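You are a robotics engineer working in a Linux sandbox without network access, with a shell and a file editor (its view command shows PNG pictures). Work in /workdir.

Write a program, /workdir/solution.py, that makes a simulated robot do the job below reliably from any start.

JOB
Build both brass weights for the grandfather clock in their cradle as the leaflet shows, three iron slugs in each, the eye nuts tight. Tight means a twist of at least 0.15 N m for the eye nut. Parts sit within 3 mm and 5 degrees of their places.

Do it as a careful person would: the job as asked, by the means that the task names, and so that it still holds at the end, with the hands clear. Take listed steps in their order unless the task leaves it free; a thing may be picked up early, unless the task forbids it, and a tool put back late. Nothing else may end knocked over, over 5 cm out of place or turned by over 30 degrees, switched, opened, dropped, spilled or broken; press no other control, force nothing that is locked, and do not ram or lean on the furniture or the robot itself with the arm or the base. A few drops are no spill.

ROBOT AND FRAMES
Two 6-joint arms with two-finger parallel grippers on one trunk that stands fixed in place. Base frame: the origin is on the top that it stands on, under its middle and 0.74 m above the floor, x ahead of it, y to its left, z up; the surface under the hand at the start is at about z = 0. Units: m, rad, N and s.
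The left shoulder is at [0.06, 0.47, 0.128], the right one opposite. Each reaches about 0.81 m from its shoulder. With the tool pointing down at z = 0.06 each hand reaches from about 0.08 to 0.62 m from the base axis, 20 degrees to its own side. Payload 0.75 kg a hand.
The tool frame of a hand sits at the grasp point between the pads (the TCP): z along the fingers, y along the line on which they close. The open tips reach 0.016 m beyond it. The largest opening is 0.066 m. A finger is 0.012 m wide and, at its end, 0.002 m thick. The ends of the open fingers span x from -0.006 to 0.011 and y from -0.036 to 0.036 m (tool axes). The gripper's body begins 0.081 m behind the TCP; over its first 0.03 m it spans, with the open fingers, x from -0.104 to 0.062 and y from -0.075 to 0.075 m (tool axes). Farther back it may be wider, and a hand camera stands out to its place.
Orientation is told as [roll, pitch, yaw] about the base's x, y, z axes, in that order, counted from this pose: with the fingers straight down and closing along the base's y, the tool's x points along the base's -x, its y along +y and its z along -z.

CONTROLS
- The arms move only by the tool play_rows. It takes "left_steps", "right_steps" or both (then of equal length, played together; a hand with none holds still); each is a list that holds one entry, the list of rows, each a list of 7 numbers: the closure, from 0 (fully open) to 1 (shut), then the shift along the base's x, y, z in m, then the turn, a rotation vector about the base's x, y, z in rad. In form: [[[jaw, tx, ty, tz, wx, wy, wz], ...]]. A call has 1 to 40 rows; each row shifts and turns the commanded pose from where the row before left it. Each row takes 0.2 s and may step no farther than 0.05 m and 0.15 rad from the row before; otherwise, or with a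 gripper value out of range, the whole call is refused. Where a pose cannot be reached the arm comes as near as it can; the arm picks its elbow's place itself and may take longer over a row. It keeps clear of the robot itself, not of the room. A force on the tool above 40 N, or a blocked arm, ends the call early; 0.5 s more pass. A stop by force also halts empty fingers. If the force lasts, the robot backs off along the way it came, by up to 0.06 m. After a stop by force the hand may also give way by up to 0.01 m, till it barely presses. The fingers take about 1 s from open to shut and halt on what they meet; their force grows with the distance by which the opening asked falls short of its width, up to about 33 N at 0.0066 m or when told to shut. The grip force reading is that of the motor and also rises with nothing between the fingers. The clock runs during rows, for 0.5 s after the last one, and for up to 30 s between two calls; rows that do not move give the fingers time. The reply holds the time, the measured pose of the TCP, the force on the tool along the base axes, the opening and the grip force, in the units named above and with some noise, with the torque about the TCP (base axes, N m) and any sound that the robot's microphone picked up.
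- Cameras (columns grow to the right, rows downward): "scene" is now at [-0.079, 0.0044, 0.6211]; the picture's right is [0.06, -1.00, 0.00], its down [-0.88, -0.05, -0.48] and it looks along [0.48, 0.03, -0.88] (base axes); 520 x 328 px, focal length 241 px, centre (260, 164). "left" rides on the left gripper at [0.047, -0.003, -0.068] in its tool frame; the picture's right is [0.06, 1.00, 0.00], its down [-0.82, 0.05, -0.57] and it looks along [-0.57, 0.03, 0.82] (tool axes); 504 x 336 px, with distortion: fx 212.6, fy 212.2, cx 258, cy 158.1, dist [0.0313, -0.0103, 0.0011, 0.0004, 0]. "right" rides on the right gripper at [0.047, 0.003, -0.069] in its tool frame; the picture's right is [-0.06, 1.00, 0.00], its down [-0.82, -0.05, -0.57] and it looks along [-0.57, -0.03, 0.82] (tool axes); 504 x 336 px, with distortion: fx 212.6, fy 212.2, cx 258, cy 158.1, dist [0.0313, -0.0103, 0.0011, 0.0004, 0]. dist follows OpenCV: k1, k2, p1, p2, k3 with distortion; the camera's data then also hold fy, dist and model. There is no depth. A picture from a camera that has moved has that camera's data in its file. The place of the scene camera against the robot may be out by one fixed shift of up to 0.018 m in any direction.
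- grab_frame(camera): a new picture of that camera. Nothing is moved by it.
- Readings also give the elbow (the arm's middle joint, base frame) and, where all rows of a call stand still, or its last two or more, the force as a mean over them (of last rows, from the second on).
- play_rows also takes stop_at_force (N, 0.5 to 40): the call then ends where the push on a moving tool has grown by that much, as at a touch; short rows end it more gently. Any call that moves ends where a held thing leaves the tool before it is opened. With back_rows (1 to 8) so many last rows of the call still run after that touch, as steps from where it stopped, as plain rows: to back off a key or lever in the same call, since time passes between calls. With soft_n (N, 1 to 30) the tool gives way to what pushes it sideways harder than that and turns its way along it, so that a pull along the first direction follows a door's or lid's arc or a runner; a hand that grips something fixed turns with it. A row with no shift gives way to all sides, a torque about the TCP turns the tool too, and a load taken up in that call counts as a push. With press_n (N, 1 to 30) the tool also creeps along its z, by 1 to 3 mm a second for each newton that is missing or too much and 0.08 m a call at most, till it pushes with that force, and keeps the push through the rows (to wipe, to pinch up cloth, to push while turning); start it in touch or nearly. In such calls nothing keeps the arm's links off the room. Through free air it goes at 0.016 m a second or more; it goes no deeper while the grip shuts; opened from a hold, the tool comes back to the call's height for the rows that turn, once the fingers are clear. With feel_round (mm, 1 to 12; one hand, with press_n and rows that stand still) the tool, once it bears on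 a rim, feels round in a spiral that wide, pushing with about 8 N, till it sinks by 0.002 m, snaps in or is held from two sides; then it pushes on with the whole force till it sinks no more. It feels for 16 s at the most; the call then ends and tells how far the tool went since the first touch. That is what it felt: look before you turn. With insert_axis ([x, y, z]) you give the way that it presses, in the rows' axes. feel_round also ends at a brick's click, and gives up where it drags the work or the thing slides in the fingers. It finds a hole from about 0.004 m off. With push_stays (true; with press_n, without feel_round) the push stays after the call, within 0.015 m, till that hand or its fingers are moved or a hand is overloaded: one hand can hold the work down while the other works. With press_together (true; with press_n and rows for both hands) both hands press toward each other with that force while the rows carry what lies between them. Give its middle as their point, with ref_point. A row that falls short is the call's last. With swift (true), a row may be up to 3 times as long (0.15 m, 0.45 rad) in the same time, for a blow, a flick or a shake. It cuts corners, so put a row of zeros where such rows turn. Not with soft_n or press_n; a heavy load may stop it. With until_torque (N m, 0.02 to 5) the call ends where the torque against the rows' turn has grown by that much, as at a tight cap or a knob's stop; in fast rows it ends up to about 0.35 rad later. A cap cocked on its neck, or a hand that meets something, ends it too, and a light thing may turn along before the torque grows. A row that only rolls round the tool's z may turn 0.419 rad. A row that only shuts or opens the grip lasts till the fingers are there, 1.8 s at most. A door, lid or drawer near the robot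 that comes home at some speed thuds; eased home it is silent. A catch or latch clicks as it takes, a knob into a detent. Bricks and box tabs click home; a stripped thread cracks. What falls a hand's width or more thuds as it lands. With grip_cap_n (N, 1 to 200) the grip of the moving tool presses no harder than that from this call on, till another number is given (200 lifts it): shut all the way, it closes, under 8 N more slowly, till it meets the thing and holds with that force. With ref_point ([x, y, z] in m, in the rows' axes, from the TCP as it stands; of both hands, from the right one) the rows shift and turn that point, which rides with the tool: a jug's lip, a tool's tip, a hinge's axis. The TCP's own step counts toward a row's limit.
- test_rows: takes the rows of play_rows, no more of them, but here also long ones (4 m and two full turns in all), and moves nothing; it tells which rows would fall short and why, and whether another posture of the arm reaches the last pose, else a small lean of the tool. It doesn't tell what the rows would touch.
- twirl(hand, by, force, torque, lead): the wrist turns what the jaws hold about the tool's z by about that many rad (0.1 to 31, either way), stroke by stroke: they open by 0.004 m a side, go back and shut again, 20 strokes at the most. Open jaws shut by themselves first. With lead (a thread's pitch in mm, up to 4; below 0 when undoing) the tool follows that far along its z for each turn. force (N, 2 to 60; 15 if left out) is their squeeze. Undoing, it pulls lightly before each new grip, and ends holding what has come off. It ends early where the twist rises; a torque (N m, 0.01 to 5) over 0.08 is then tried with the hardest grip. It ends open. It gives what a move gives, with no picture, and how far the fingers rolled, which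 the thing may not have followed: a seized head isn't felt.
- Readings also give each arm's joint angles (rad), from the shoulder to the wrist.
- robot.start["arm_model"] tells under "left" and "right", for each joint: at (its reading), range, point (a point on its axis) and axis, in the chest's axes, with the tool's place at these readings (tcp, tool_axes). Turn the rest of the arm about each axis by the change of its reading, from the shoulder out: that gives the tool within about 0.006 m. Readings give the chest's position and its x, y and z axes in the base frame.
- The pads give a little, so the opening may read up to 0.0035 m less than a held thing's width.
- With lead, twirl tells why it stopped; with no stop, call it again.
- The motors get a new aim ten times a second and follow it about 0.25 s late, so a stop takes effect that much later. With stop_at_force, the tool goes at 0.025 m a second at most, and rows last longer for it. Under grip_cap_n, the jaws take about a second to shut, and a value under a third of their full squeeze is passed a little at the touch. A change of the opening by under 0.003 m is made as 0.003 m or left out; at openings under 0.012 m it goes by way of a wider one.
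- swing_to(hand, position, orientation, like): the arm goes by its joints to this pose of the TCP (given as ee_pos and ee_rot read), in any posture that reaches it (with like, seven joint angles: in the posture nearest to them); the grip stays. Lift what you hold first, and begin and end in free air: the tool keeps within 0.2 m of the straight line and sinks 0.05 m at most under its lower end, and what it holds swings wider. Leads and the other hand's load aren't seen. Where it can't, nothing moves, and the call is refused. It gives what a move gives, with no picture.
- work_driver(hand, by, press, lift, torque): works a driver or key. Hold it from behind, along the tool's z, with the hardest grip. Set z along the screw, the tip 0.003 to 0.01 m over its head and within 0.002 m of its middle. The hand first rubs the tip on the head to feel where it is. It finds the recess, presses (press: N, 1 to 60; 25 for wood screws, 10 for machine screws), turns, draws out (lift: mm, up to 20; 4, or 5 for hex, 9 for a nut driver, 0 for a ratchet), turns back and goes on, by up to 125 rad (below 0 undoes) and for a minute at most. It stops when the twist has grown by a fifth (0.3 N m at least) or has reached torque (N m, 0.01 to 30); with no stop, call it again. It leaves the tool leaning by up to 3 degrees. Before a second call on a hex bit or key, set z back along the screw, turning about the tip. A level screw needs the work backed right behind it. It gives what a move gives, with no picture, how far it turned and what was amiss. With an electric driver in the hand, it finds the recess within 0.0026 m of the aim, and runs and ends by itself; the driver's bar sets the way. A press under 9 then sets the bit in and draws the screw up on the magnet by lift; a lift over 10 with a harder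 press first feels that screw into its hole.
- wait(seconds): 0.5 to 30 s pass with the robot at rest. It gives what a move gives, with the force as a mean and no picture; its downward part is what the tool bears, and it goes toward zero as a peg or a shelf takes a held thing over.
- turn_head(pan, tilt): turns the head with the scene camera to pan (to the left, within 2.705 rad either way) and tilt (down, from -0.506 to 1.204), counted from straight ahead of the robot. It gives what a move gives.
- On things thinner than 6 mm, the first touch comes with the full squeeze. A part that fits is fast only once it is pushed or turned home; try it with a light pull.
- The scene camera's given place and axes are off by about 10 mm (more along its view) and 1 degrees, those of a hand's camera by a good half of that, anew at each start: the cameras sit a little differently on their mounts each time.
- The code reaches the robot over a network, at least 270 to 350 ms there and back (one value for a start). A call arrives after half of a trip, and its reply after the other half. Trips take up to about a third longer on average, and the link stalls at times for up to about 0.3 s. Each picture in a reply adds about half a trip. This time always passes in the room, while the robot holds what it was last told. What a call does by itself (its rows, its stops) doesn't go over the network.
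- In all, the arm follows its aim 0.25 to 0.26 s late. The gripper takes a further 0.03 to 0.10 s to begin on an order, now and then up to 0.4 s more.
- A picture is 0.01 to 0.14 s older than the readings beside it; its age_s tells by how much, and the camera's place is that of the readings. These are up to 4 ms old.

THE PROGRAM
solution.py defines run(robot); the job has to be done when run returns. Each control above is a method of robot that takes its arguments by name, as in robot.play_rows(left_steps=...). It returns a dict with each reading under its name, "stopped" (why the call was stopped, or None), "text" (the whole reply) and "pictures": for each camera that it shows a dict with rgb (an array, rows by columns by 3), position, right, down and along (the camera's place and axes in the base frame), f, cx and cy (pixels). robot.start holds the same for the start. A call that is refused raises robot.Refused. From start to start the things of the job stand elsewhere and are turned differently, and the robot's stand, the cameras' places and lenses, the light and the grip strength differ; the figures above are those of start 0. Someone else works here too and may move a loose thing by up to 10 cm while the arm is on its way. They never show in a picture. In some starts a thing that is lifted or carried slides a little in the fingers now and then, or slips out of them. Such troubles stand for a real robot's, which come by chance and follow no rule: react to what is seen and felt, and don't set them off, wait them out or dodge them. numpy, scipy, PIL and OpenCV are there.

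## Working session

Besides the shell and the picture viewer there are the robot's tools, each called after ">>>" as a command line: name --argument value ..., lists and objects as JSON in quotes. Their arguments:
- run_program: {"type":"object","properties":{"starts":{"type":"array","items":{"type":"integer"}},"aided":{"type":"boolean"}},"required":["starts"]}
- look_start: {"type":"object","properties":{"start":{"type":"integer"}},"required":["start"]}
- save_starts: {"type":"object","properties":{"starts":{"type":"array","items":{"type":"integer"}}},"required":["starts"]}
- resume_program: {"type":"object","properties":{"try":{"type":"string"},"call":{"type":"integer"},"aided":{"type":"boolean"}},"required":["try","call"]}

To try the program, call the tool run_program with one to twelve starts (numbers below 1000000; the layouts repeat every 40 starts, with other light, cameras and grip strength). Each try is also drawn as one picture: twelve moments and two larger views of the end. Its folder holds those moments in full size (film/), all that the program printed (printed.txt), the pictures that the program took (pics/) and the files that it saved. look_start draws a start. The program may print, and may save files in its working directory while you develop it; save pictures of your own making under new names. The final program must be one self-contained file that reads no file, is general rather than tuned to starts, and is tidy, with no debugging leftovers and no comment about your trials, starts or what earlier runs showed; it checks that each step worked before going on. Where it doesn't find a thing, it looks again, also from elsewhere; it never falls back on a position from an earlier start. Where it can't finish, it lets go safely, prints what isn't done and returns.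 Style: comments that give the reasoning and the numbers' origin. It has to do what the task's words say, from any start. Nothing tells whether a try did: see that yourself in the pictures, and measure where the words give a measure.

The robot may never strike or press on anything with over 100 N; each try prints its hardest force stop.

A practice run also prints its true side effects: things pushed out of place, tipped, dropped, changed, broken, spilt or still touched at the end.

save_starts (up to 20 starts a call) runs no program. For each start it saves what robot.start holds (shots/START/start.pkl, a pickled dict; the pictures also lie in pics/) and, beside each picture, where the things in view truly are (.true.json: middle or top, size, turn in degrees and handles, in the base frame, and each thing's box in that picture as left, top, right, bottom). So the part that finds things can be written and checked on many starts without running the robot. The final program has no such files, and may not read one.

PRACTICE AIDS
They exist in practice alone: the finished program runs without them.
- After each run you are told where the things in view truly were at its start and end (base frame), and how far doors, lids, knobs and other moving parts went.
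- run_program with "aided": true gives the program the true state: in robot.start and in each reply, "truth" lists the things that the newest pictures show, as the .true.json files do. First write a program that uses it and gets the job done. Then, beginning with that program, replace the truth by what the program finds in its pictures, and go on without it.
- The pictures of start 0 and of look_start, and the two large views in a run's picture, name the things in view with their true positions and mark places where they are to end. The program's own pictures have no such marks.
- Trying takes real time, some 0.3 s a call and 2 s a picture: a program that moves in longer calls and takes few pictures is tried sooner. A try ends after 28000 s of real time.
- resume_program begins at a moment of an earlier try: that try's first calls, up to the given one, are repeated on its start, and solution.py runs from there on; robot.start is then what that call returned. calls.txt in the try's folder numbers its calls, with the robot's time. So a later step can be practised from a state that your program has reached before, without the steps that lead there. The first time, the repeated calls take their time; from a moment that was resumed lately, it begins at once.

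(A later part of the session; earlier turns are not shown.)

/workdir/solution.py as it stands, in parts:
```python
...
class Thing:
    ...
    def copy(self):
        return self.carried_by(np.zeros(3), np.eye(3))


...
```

View /workdir/runs/051_start456/film.png

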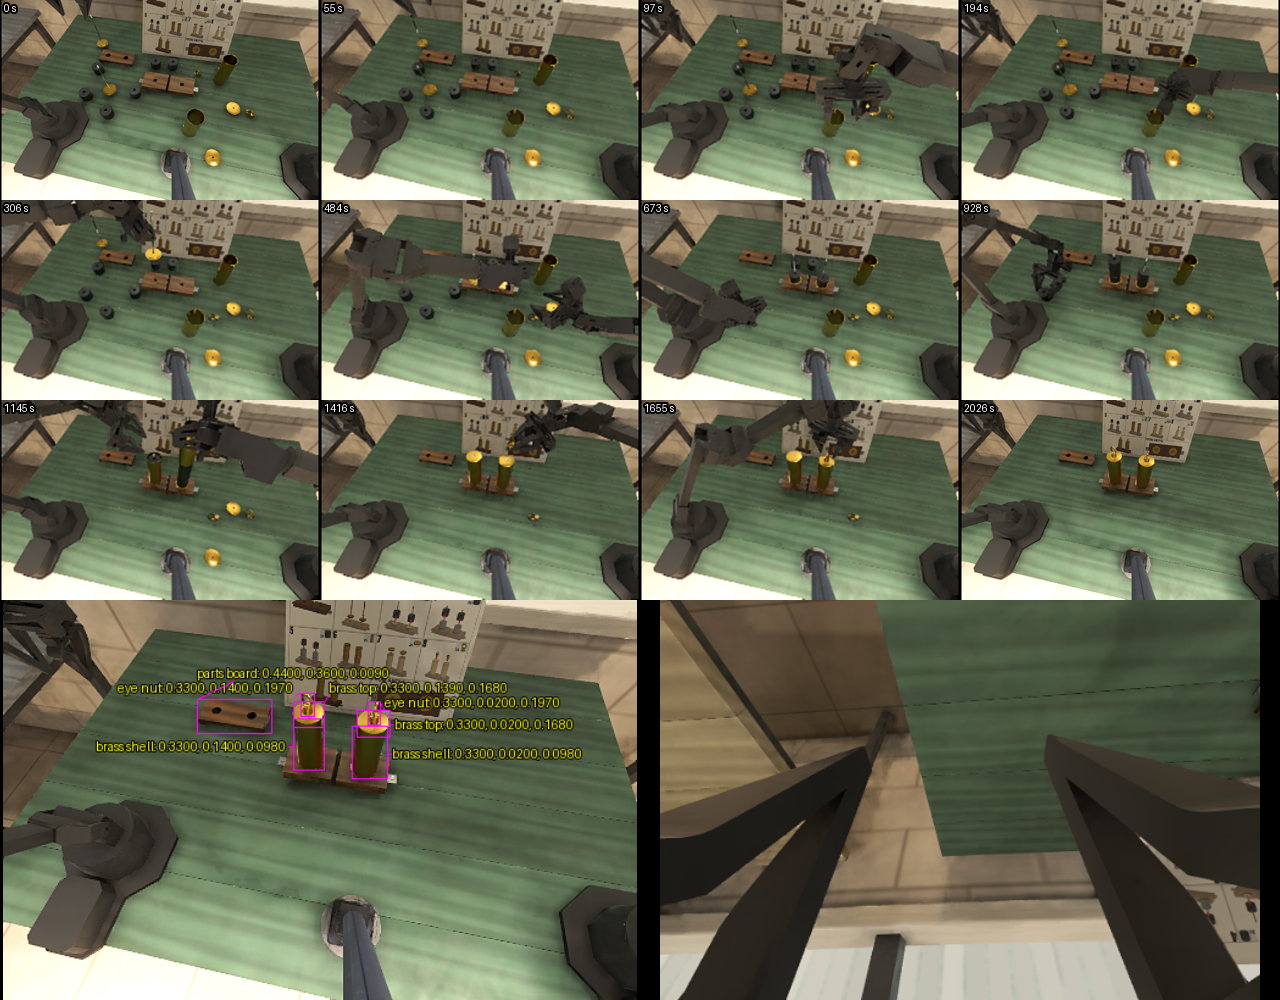

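>>> run_program --starts '[467,471,474,485,492]' --aided false

```text
start 467: the program ran to its end; ended at 1865 s after 1021 calls; force stops 0; side effects: none; picture: runs/052_start467/film.png
truly, at the start (base frame, m): weight spindle middle [0.085, 0.296, 0.087], turned 59.0 degrees; iron slug middle [0.32, 0.188, 0.021], turned 62.0 degrees; iron slug middle [0.283, 0.388, 0.021], turned 153.0 degrees; iron slug middle [0.283, 0.032, 0.021], turned -68.0 degrees; brass shell middle [0.459, -0.004, 0.069], turned -51.0 degrees; brass top middle [0.17, -0.345, 0.008], turned -75.0 degrees; weight spindle middle [0.588, 0.29, 0.087], turned 179.0 degrees; iron slug middle [0.212, 0.229, 0.021], turned -138.0 degrees; iron slug middle [0.385, 0.292, 0.021], turned -107.0 degrees; iron slug middle [0.303, -0.08, 0.021], turned -18.0 degrees; brass shell middle [0.636, -0.406, 0.069], turned 40.0 degrees; brass top middle [0.466, -0.164, 0.008], turned 134.0 degrees; eye nut middle [0.462, -0.33, 0.006], turned -80.0 degrees; eye nut middle [0.301, -0.414, 0.006], turned -19.0 degrees; parts board middle [0.49, 0.26, 0.009], turned -90.0 degrees; leaflet middle [0.641, -0.025, 0.133], turned -90.0 degrees
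truly, at the end (base frame, m): weight spindle middle [0.38, 0.04, 0.097], turned 177.0 degrees; brass shell middle [0.38, -0.08, 0.098], turned -14.0 degrees; brass top middle [0.38, 0.04, 0.168], turned 47.0 degrees; weight spindle middle [0.38, -0.08, 0.097], turned 176.0 degrees; brass shell middle [0.38, 0.04, 0.098], turned -29.0 degrees; brass top middle [0.38, -0.079, 0.168], turned 90.0 degrees; eye nut middle [0.38, 0.04, 0.197], turned 70.0 degrees; eye nut middle [0.38, -0.08, 0.197], turned 139.0 degrees; parts board middle [0.49, 0.26, 0.009], turned -90.0 degrees
Trying again, as a slug is not where it was.
Nut 1 took 0.45 N m.
Nut 2 took 0.39 N m.
Weight 1: done.
Weight 2: done.

start 471: the program ran to its end; ended at 1769 s after 927 calls; force stops 0; side effects: none; picture: runs/052_start471/film.png
truly, at the start (base frame, m): weight spindle middle [0.477, 0.409, 0.087], turned -70.0 degrees; iron slug middle [0.284, 0.46, 0.021], turned 94.0 degrees; iron slug middle [0.085, 0.161, 0.021], turned -54.0 degrees; iron slug middle [0.272, 0.327, 0.021], turned 143.0 degrees; brass shell middle [0.117, -0.188, 0.069], turned -167.0 degrees; brass top middle [0.357, -0.095, 0.008], turned -17.0 degrees; weight spindle middle [0.144, 0.032, 0.087], turned -147.0 degrees; iron slug middle [0.298, 0.555, 0.021], turned -120.0 degrees; iron slug middle [0.176, 0.286, 0.021], turned -155.0 degrees; iron slug middle [0.375, 0.119, 0.021], turned -140.0 degrees; brass shell middle [0.443, -0.222, 0.069], turned -47.0 degrees; brass top middle [0.235, -0.071, 0.008], turned 179.0 degrees; eye nut middle [0.164, -0.05, 0.006], turned 33.0 degrees; eye nut middle [0.212, -0.273, 0.006], turned -106.0 degrees; parts board middle [0.39, 0.36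, 0.009], turned -90.0 degrees
truly, at the end (base frame, m): brass shell middle [0.28, 0.02, 0.098], turned -85.0 degrees; brass top middle [0.28, 0.02, 0.168], turned -110.0 degrees; weight spindle middle [0.28, 0.02, 0.097], turned -4.0 degrees; brass shell middle [0.28, 0.14, 0.098], turned 19.0 degrees; brass top middle [0.28, 0.14, 0.168], turned -147.0 degrees; eye nut middle [0.28, 0.14, 0.197], turned 68.0 degrees; eye nut middle [0.28, 0.02, 0.197], turned 55.0 degrees; parts board middle [0.39, 0.36, 0.009], turned -90.0 degrees
Nut 1 took 0.38 N m.
Nut 2 took 0.49 N m.
Weight 1: done.
Weight 2: done.

start 474: the program ran to its end; ended at 1850 s after 963 calls; force stops 0; side effects: none; picture: runs/052_start474/film.png
truly, at the start (base frame, m): weight spindle middle [0.164, 0.3, 0.087], turned 3.0 degrees; iron slug middle [0.222, 0.199, 0.021], turned 175.0 degrees; iron slug middle [0.447, 0.016, 0.021], turned -57.0 degrees; iron slug middle [0.229, 0.04, 0.021], turned 155.0 degrees; brass shell middle [0.462, -0.157, 0.069], turned -86.0 degrees; brass top middle [0.338, -0.522, 0.008], turned 0.0 degrees; weight spindle middle [0.384, 0.184, 0.087], turned -18.0 degrees; iron slug middle [0.298, 0.166, 0.021], turned 159.0 degrees; iron slug middle [0.299, -0.193, 0.021], turned -125.0 degrees; iron slug middle [0.557, 0.32, 0.021], turned 63.0 degrees; brass shell middle [0.552, -0.56, 0.069], turned -153.0 degrees; brass top middle [0.562, -0.415, 0.008], turned 146.0 degrees; eye nut middle [0.174, -0.246, 0.006], turned 14.0 degrees; eye nut middle [0.38, -0.311, 0.006], turned 53.0 degrees; parts board middle [0.49, 0.16, 0.009], turned -90.0 degrees; leaflet middle [0.678, -0.04, 0.133], turned -92.0 degrees
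truly, at the end (base frame, m): weight spindle middle [0.38, -0.06, 0.097], turned 86.0 degrees; brass shell middle [0.381, -0.06, 0.098], turned -180.0 degrees; brass top middle [0.381, -0.06, 0.168], turned -63.0 degrees; weight spindle middle [0.38, -0.18, 0.097], turned 86.0 degrees; brass shell middle [0.38, -0.181, 0.098], turned -108.0 degrees; brass top middle [0.38, -0.18, 0.168], turned 175.0 degrees; eye nut middle [0.38, -0.06, 0.197], turned 10.0 degrees; eye nut middle [0.38, -0.18, 0.197], turned 179.0 degrees
Nut 1 took 0.45 N m.
Nut 2 took 0.52 N m.
Weight 1: done.
Weight 2: done.

start 485: the program ran to its end; ended at 1754 s after 938 calls; force stops 0; side effects: none; picture: runs/052_start485/film.png
truly, at the start (base frame, m): weight spindle middle [0.513, -0.042, 0.087], turned 84.0 degrees; iron slug middle [0.172, 0.319, 0.021], turned -48.0 degrees; iron slug middle [0.319, 0.16, 0.021], turned -147.0 degrees; iron slug middle [0.192, -0.02, 0.021], turned 172.0 degrees; brass shell middle [0.287, -0.166, 0.069], turned 22.0 degrees; brass top middle [0.507, -0.165, 0.008], turned 10.0 degrees; weight spindle middle [0.292, -0.02, 0.087], turned 72.0 degrees; iron slug middle [0.138, 0.158, 0.021], turned -118.0 degrees; iron slug middle [0.356, 0.317, 0.021], turned -29.0 degrees; iron slug middle [0.62, 0.228, 0.021], turned 45.0 degrees; brass shell middle [0.508, -0.424, 0.069], turned -71.0 degrees; brass top middle [0.351, -0.593, 0.008], turned -23.0 degrees; eye nut middle [0.338, -0.451, 0.006], turned 142.0 degrees; eye nut middle [0.538, -0.319, 0.006], turned -157.0 degrees; parts board middle [0.49, 0.16, 0.009], turned -90.0 degrees; leaflet middle [0.679, -0.12, 0.133], turned -90.0 degrees
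truly, at the end (base frame, m): weight spindle middle [0.38, -0.06, 0.097], turned 176.0 degrees; brass shell middle [0.38, -0.06, 0.098], turned 99.0 degrees; brass top middle [0.38, -0.06, 0.168], turned -45.0 degrees; weight spindle middle [0.38, -0.18, 0.097], turned 87.0 degrees; brass shell middle [0.38, -0.18, 0.098], turned -42.0 degrees; brass top middle [0.38, -0.181, 0.168], turned 33.0 degrees; eye nut middle [0.38, -0.18, 0.197], turned 162.0 degrees; eye nut middle [0.38, -0.06, 0.197], turned 30.0 degrees
Trying again, as a slug is not where it was.
Nut 1 took 0.50 N m.
Nut 2 took 0.52 N m.
Weight 1: done.
Weight 2: done.

start 492: the program ran to its end; ended at 1767 s after 926 calls; force stops 0; side effects: none; picture: runs/052_start492/film.png
truly, at the start (base frame, m): weight spindle middle [0.528, 0.359, 0.087], turned -150.0 degrees; iron slug middle [0.223, 0.281, 0.021], turned -119.0 degrees; iron slug middle [0.35, 0.267, 0.021], turned 17.0 degrees; iron slug middle [0.177, -0.057, 0.021], turned 7.0 degrees; brass shell middle [0.427, -0.004, 0.069], turned -2.0 degrees; brass top middle [0.305, -0.24, 0.008], turned 56.0 degrees; weight spindle middle [0.301, 0.179, 0.087], turned -8.0 degrees; iron slug middle [0.334, 0.391, 0.021], turned 180.0 degrees; iron slug middle [0.024, 0.189, 0.021], turned -19.0 degrees; iron slug middle [0.229, 0.039, 0.021], turned 56.0 degrees; brass shell middle [0.504, -0.306, 0.069], turned 85.0 degrees; brass top middle [0.438, -0.198, 0.008], turned -135.0 degrees; eye nut middle [0.363, -0.417, 0.006], turned -116.0 degrees; eye nut middle [0.203, -0.157, 0.006], turned 128.0 degrees; parts board middle [0.44, 0.26, 0.009], turned -90.0 degrees; leaflet middle [0.593, -0.013,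 0.133], turned -90.0 degrees
truly, at the end (base frame, m): weight spindle middle [0.33, -0.08, 0.097], turned 86.0 degrees; brass shell middle [0.33, 0.04, 0.098], turned -17.0 degrees; brass top middle [0.33, 0.04, 0.168], turned -56.0 degrees; brass shell middle [0.33, -0.08, 0.098], turned 107.0 degrees; brass top middle [0.33, -0.08, 0.168], turned -124.0 degrees; eye nut middle [0.33, 0.04, 0.197], turned 67.0 degrees; eye nut middle [0.33, -0.08, 0.197], turned 20.0 degrees; parts board middle [0.44, 0.26, 0.009], turned -90.0 degrees
Nut 1 took 0.49 N m.
Nut 2 took 0.52 N m.
Weight 1: done.
Weight 2: done.
```

```bash
cd /workdir && cmp solution.py bak/solution_l.py && cmp solution.py runs/052_start492/solution.py && cmp solution.py runs/051_start441/solution.py && echo "solution.py is the version that ran" ; grep -n -E "^(import|from) " solution.py; grep -n -i -E "pickle|open\(|imread|imwrite|truth|RESUME|debug|trial|earlier run|start [0-9]" solution.py; grep -n "print(" solution.py; sed -n 1,30p solution.py; ls runs/052_start492/film
OMP_NUM_THREADS=1 python - <<'E'
import cv2,glob,numpy as np
rows=[]
for d in sorted(glob.glob('/workdir/runs/05[12]_start*')):
    im=cv2.imread(d+'/film.png')
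    # moments 8 and 9 (slugs stacked, shells going on) and the last one
    t=[im[200:400,960:1280],im[400:600,0:320],im[400:600,960:1280]]
    r=np.hstack(t).copy(); cv2.putText(r,d[-3:],(5,190),0,.7,(0,255,255),2); rows.append(r)
cv2.imwrite('/tmp/ends.png',np.hstack([np.vstack(rows[:5]),np.vstack(rows[5:])]))
E
```

```text
solution.py is the version that ran
1:import contextlib
2:import copy
3:from collections import Counter
5:import cv2
6:import numpy as np
7:from scipy import ndimage
8:from scipy.sparse.csgraph import dijkstra
9:from scipy.spatial.transform import Rotation
2042:        print(f"Nut {index + 1} took {twist:.2f} N m.")
2145:                print(f"Trying again, as {trouble}.")
2168:                    print(f"The {arm.side} arm is not clear yet, as {trouble}.")
2175:            print(f"Weight {index + 1}: " + (f"not done: {', '.join(lacking)}." if lacking else "done."))
2177:            print("Not done: the parts board is out of its place.")
2186:        print(f"Giving up, as {trouble}.")
import contextlib
import copy
from collections import Counter

import cv2
import numpy as np
from scipy import ndimage
from scipy.sparse.csgraph import dijkstra
from scipy.spatial.transform import Rotation

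rad = np.radians
norm = np.linalg.norm
UP = np.array([0.0, 0.0, 1.0])
RANDOM = np.random.default_rng(0)


class Trouble(Exception):
    """A step did not work; the caller looks again and retries or gives up."""


# ---------------------------------------------------------------- kinematics
# Link lengths follow from robot.start["arm_model"]. Joints: waist, shoulder,
# elbow, forearm roll, wrist pitch, wrist roll.
UPPER_ARM = np.array([0.05955, 0.0, 0.3])
FOREARM = 0.3
HAND = 0.1998
# The ranges less a margin for the offsets of the readings. The elbow stays bent
# and the wrist pitch above 0.3 rad, as the arm cannot follow rows through a
# singular posture. Within this box every straight line in joint space is safe.
Q_LOW = np.array([-2.6, -1.7, 0.55, -2.8, 0.32, -2.85])
00_0s.png
01_45s.png
02_100s.png
03_179s.png
04_296s.png
05_416s.png
06_640s.png
07_877s.png
08_1091s.png
09_1276s.png
10_1573s.png
11_1767s.png
```

View /tmp/ends.png

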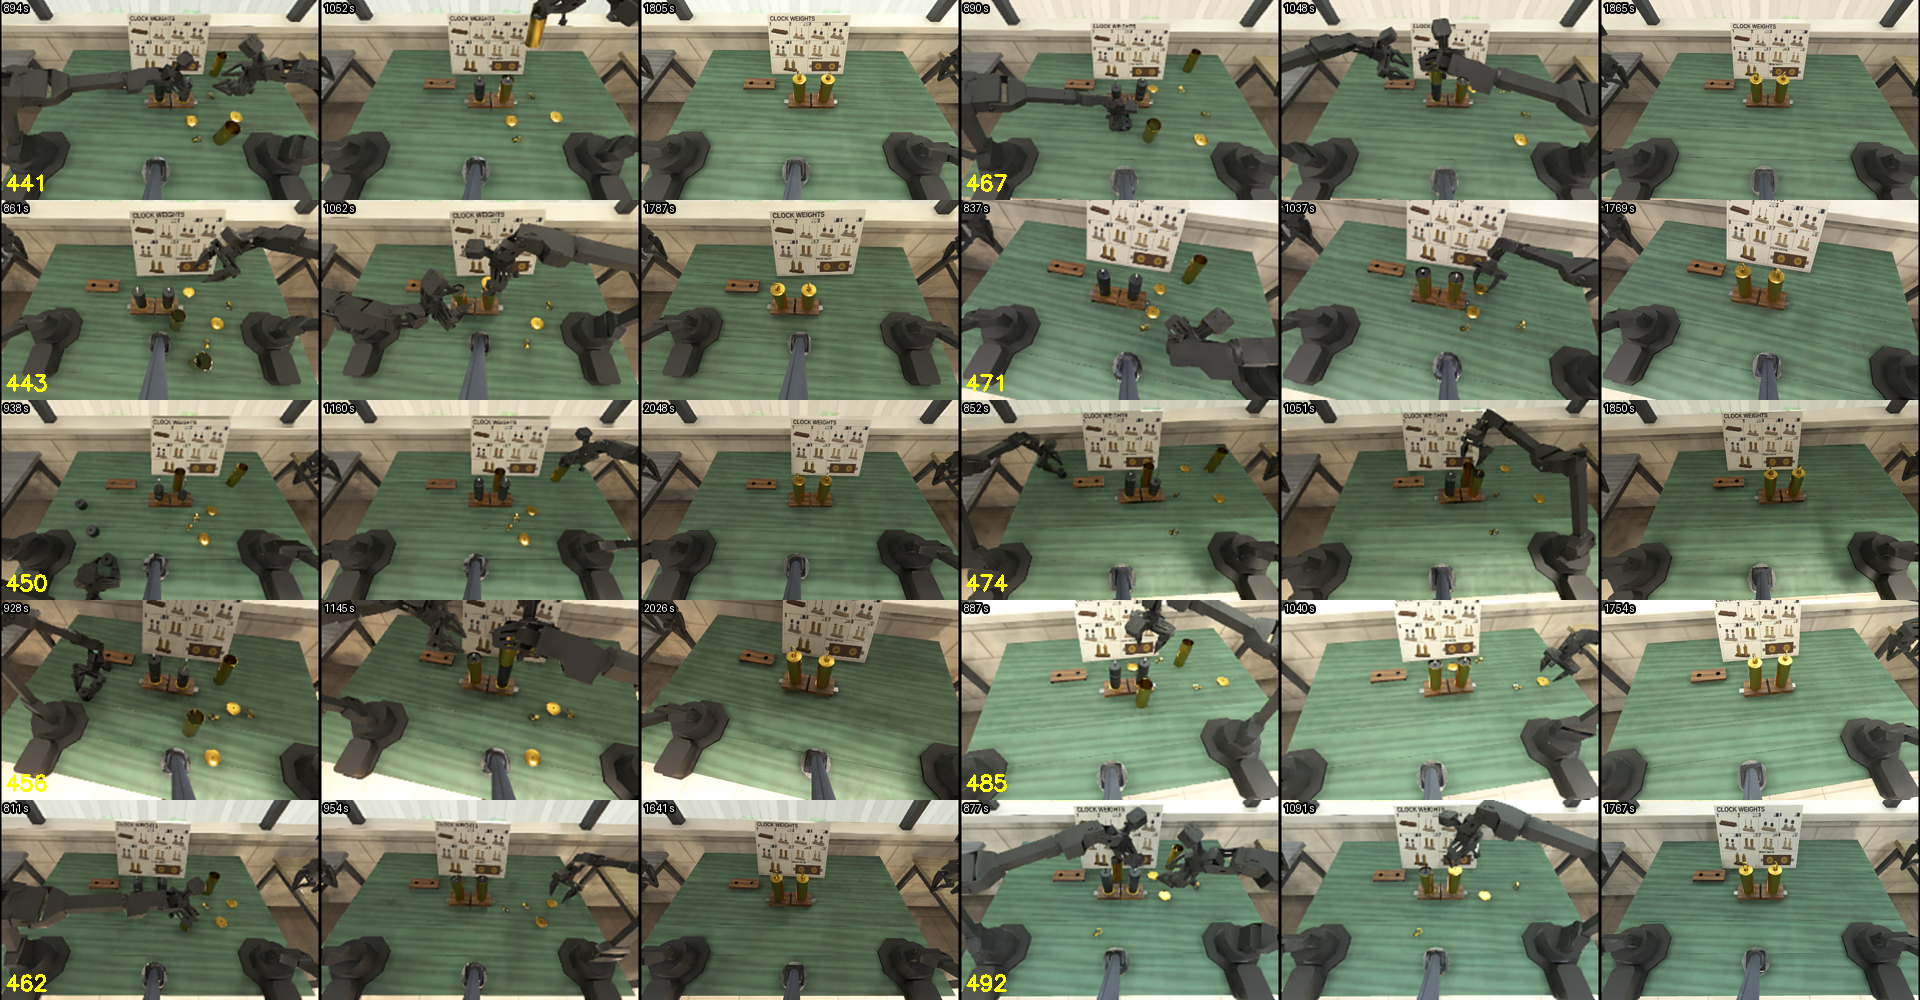

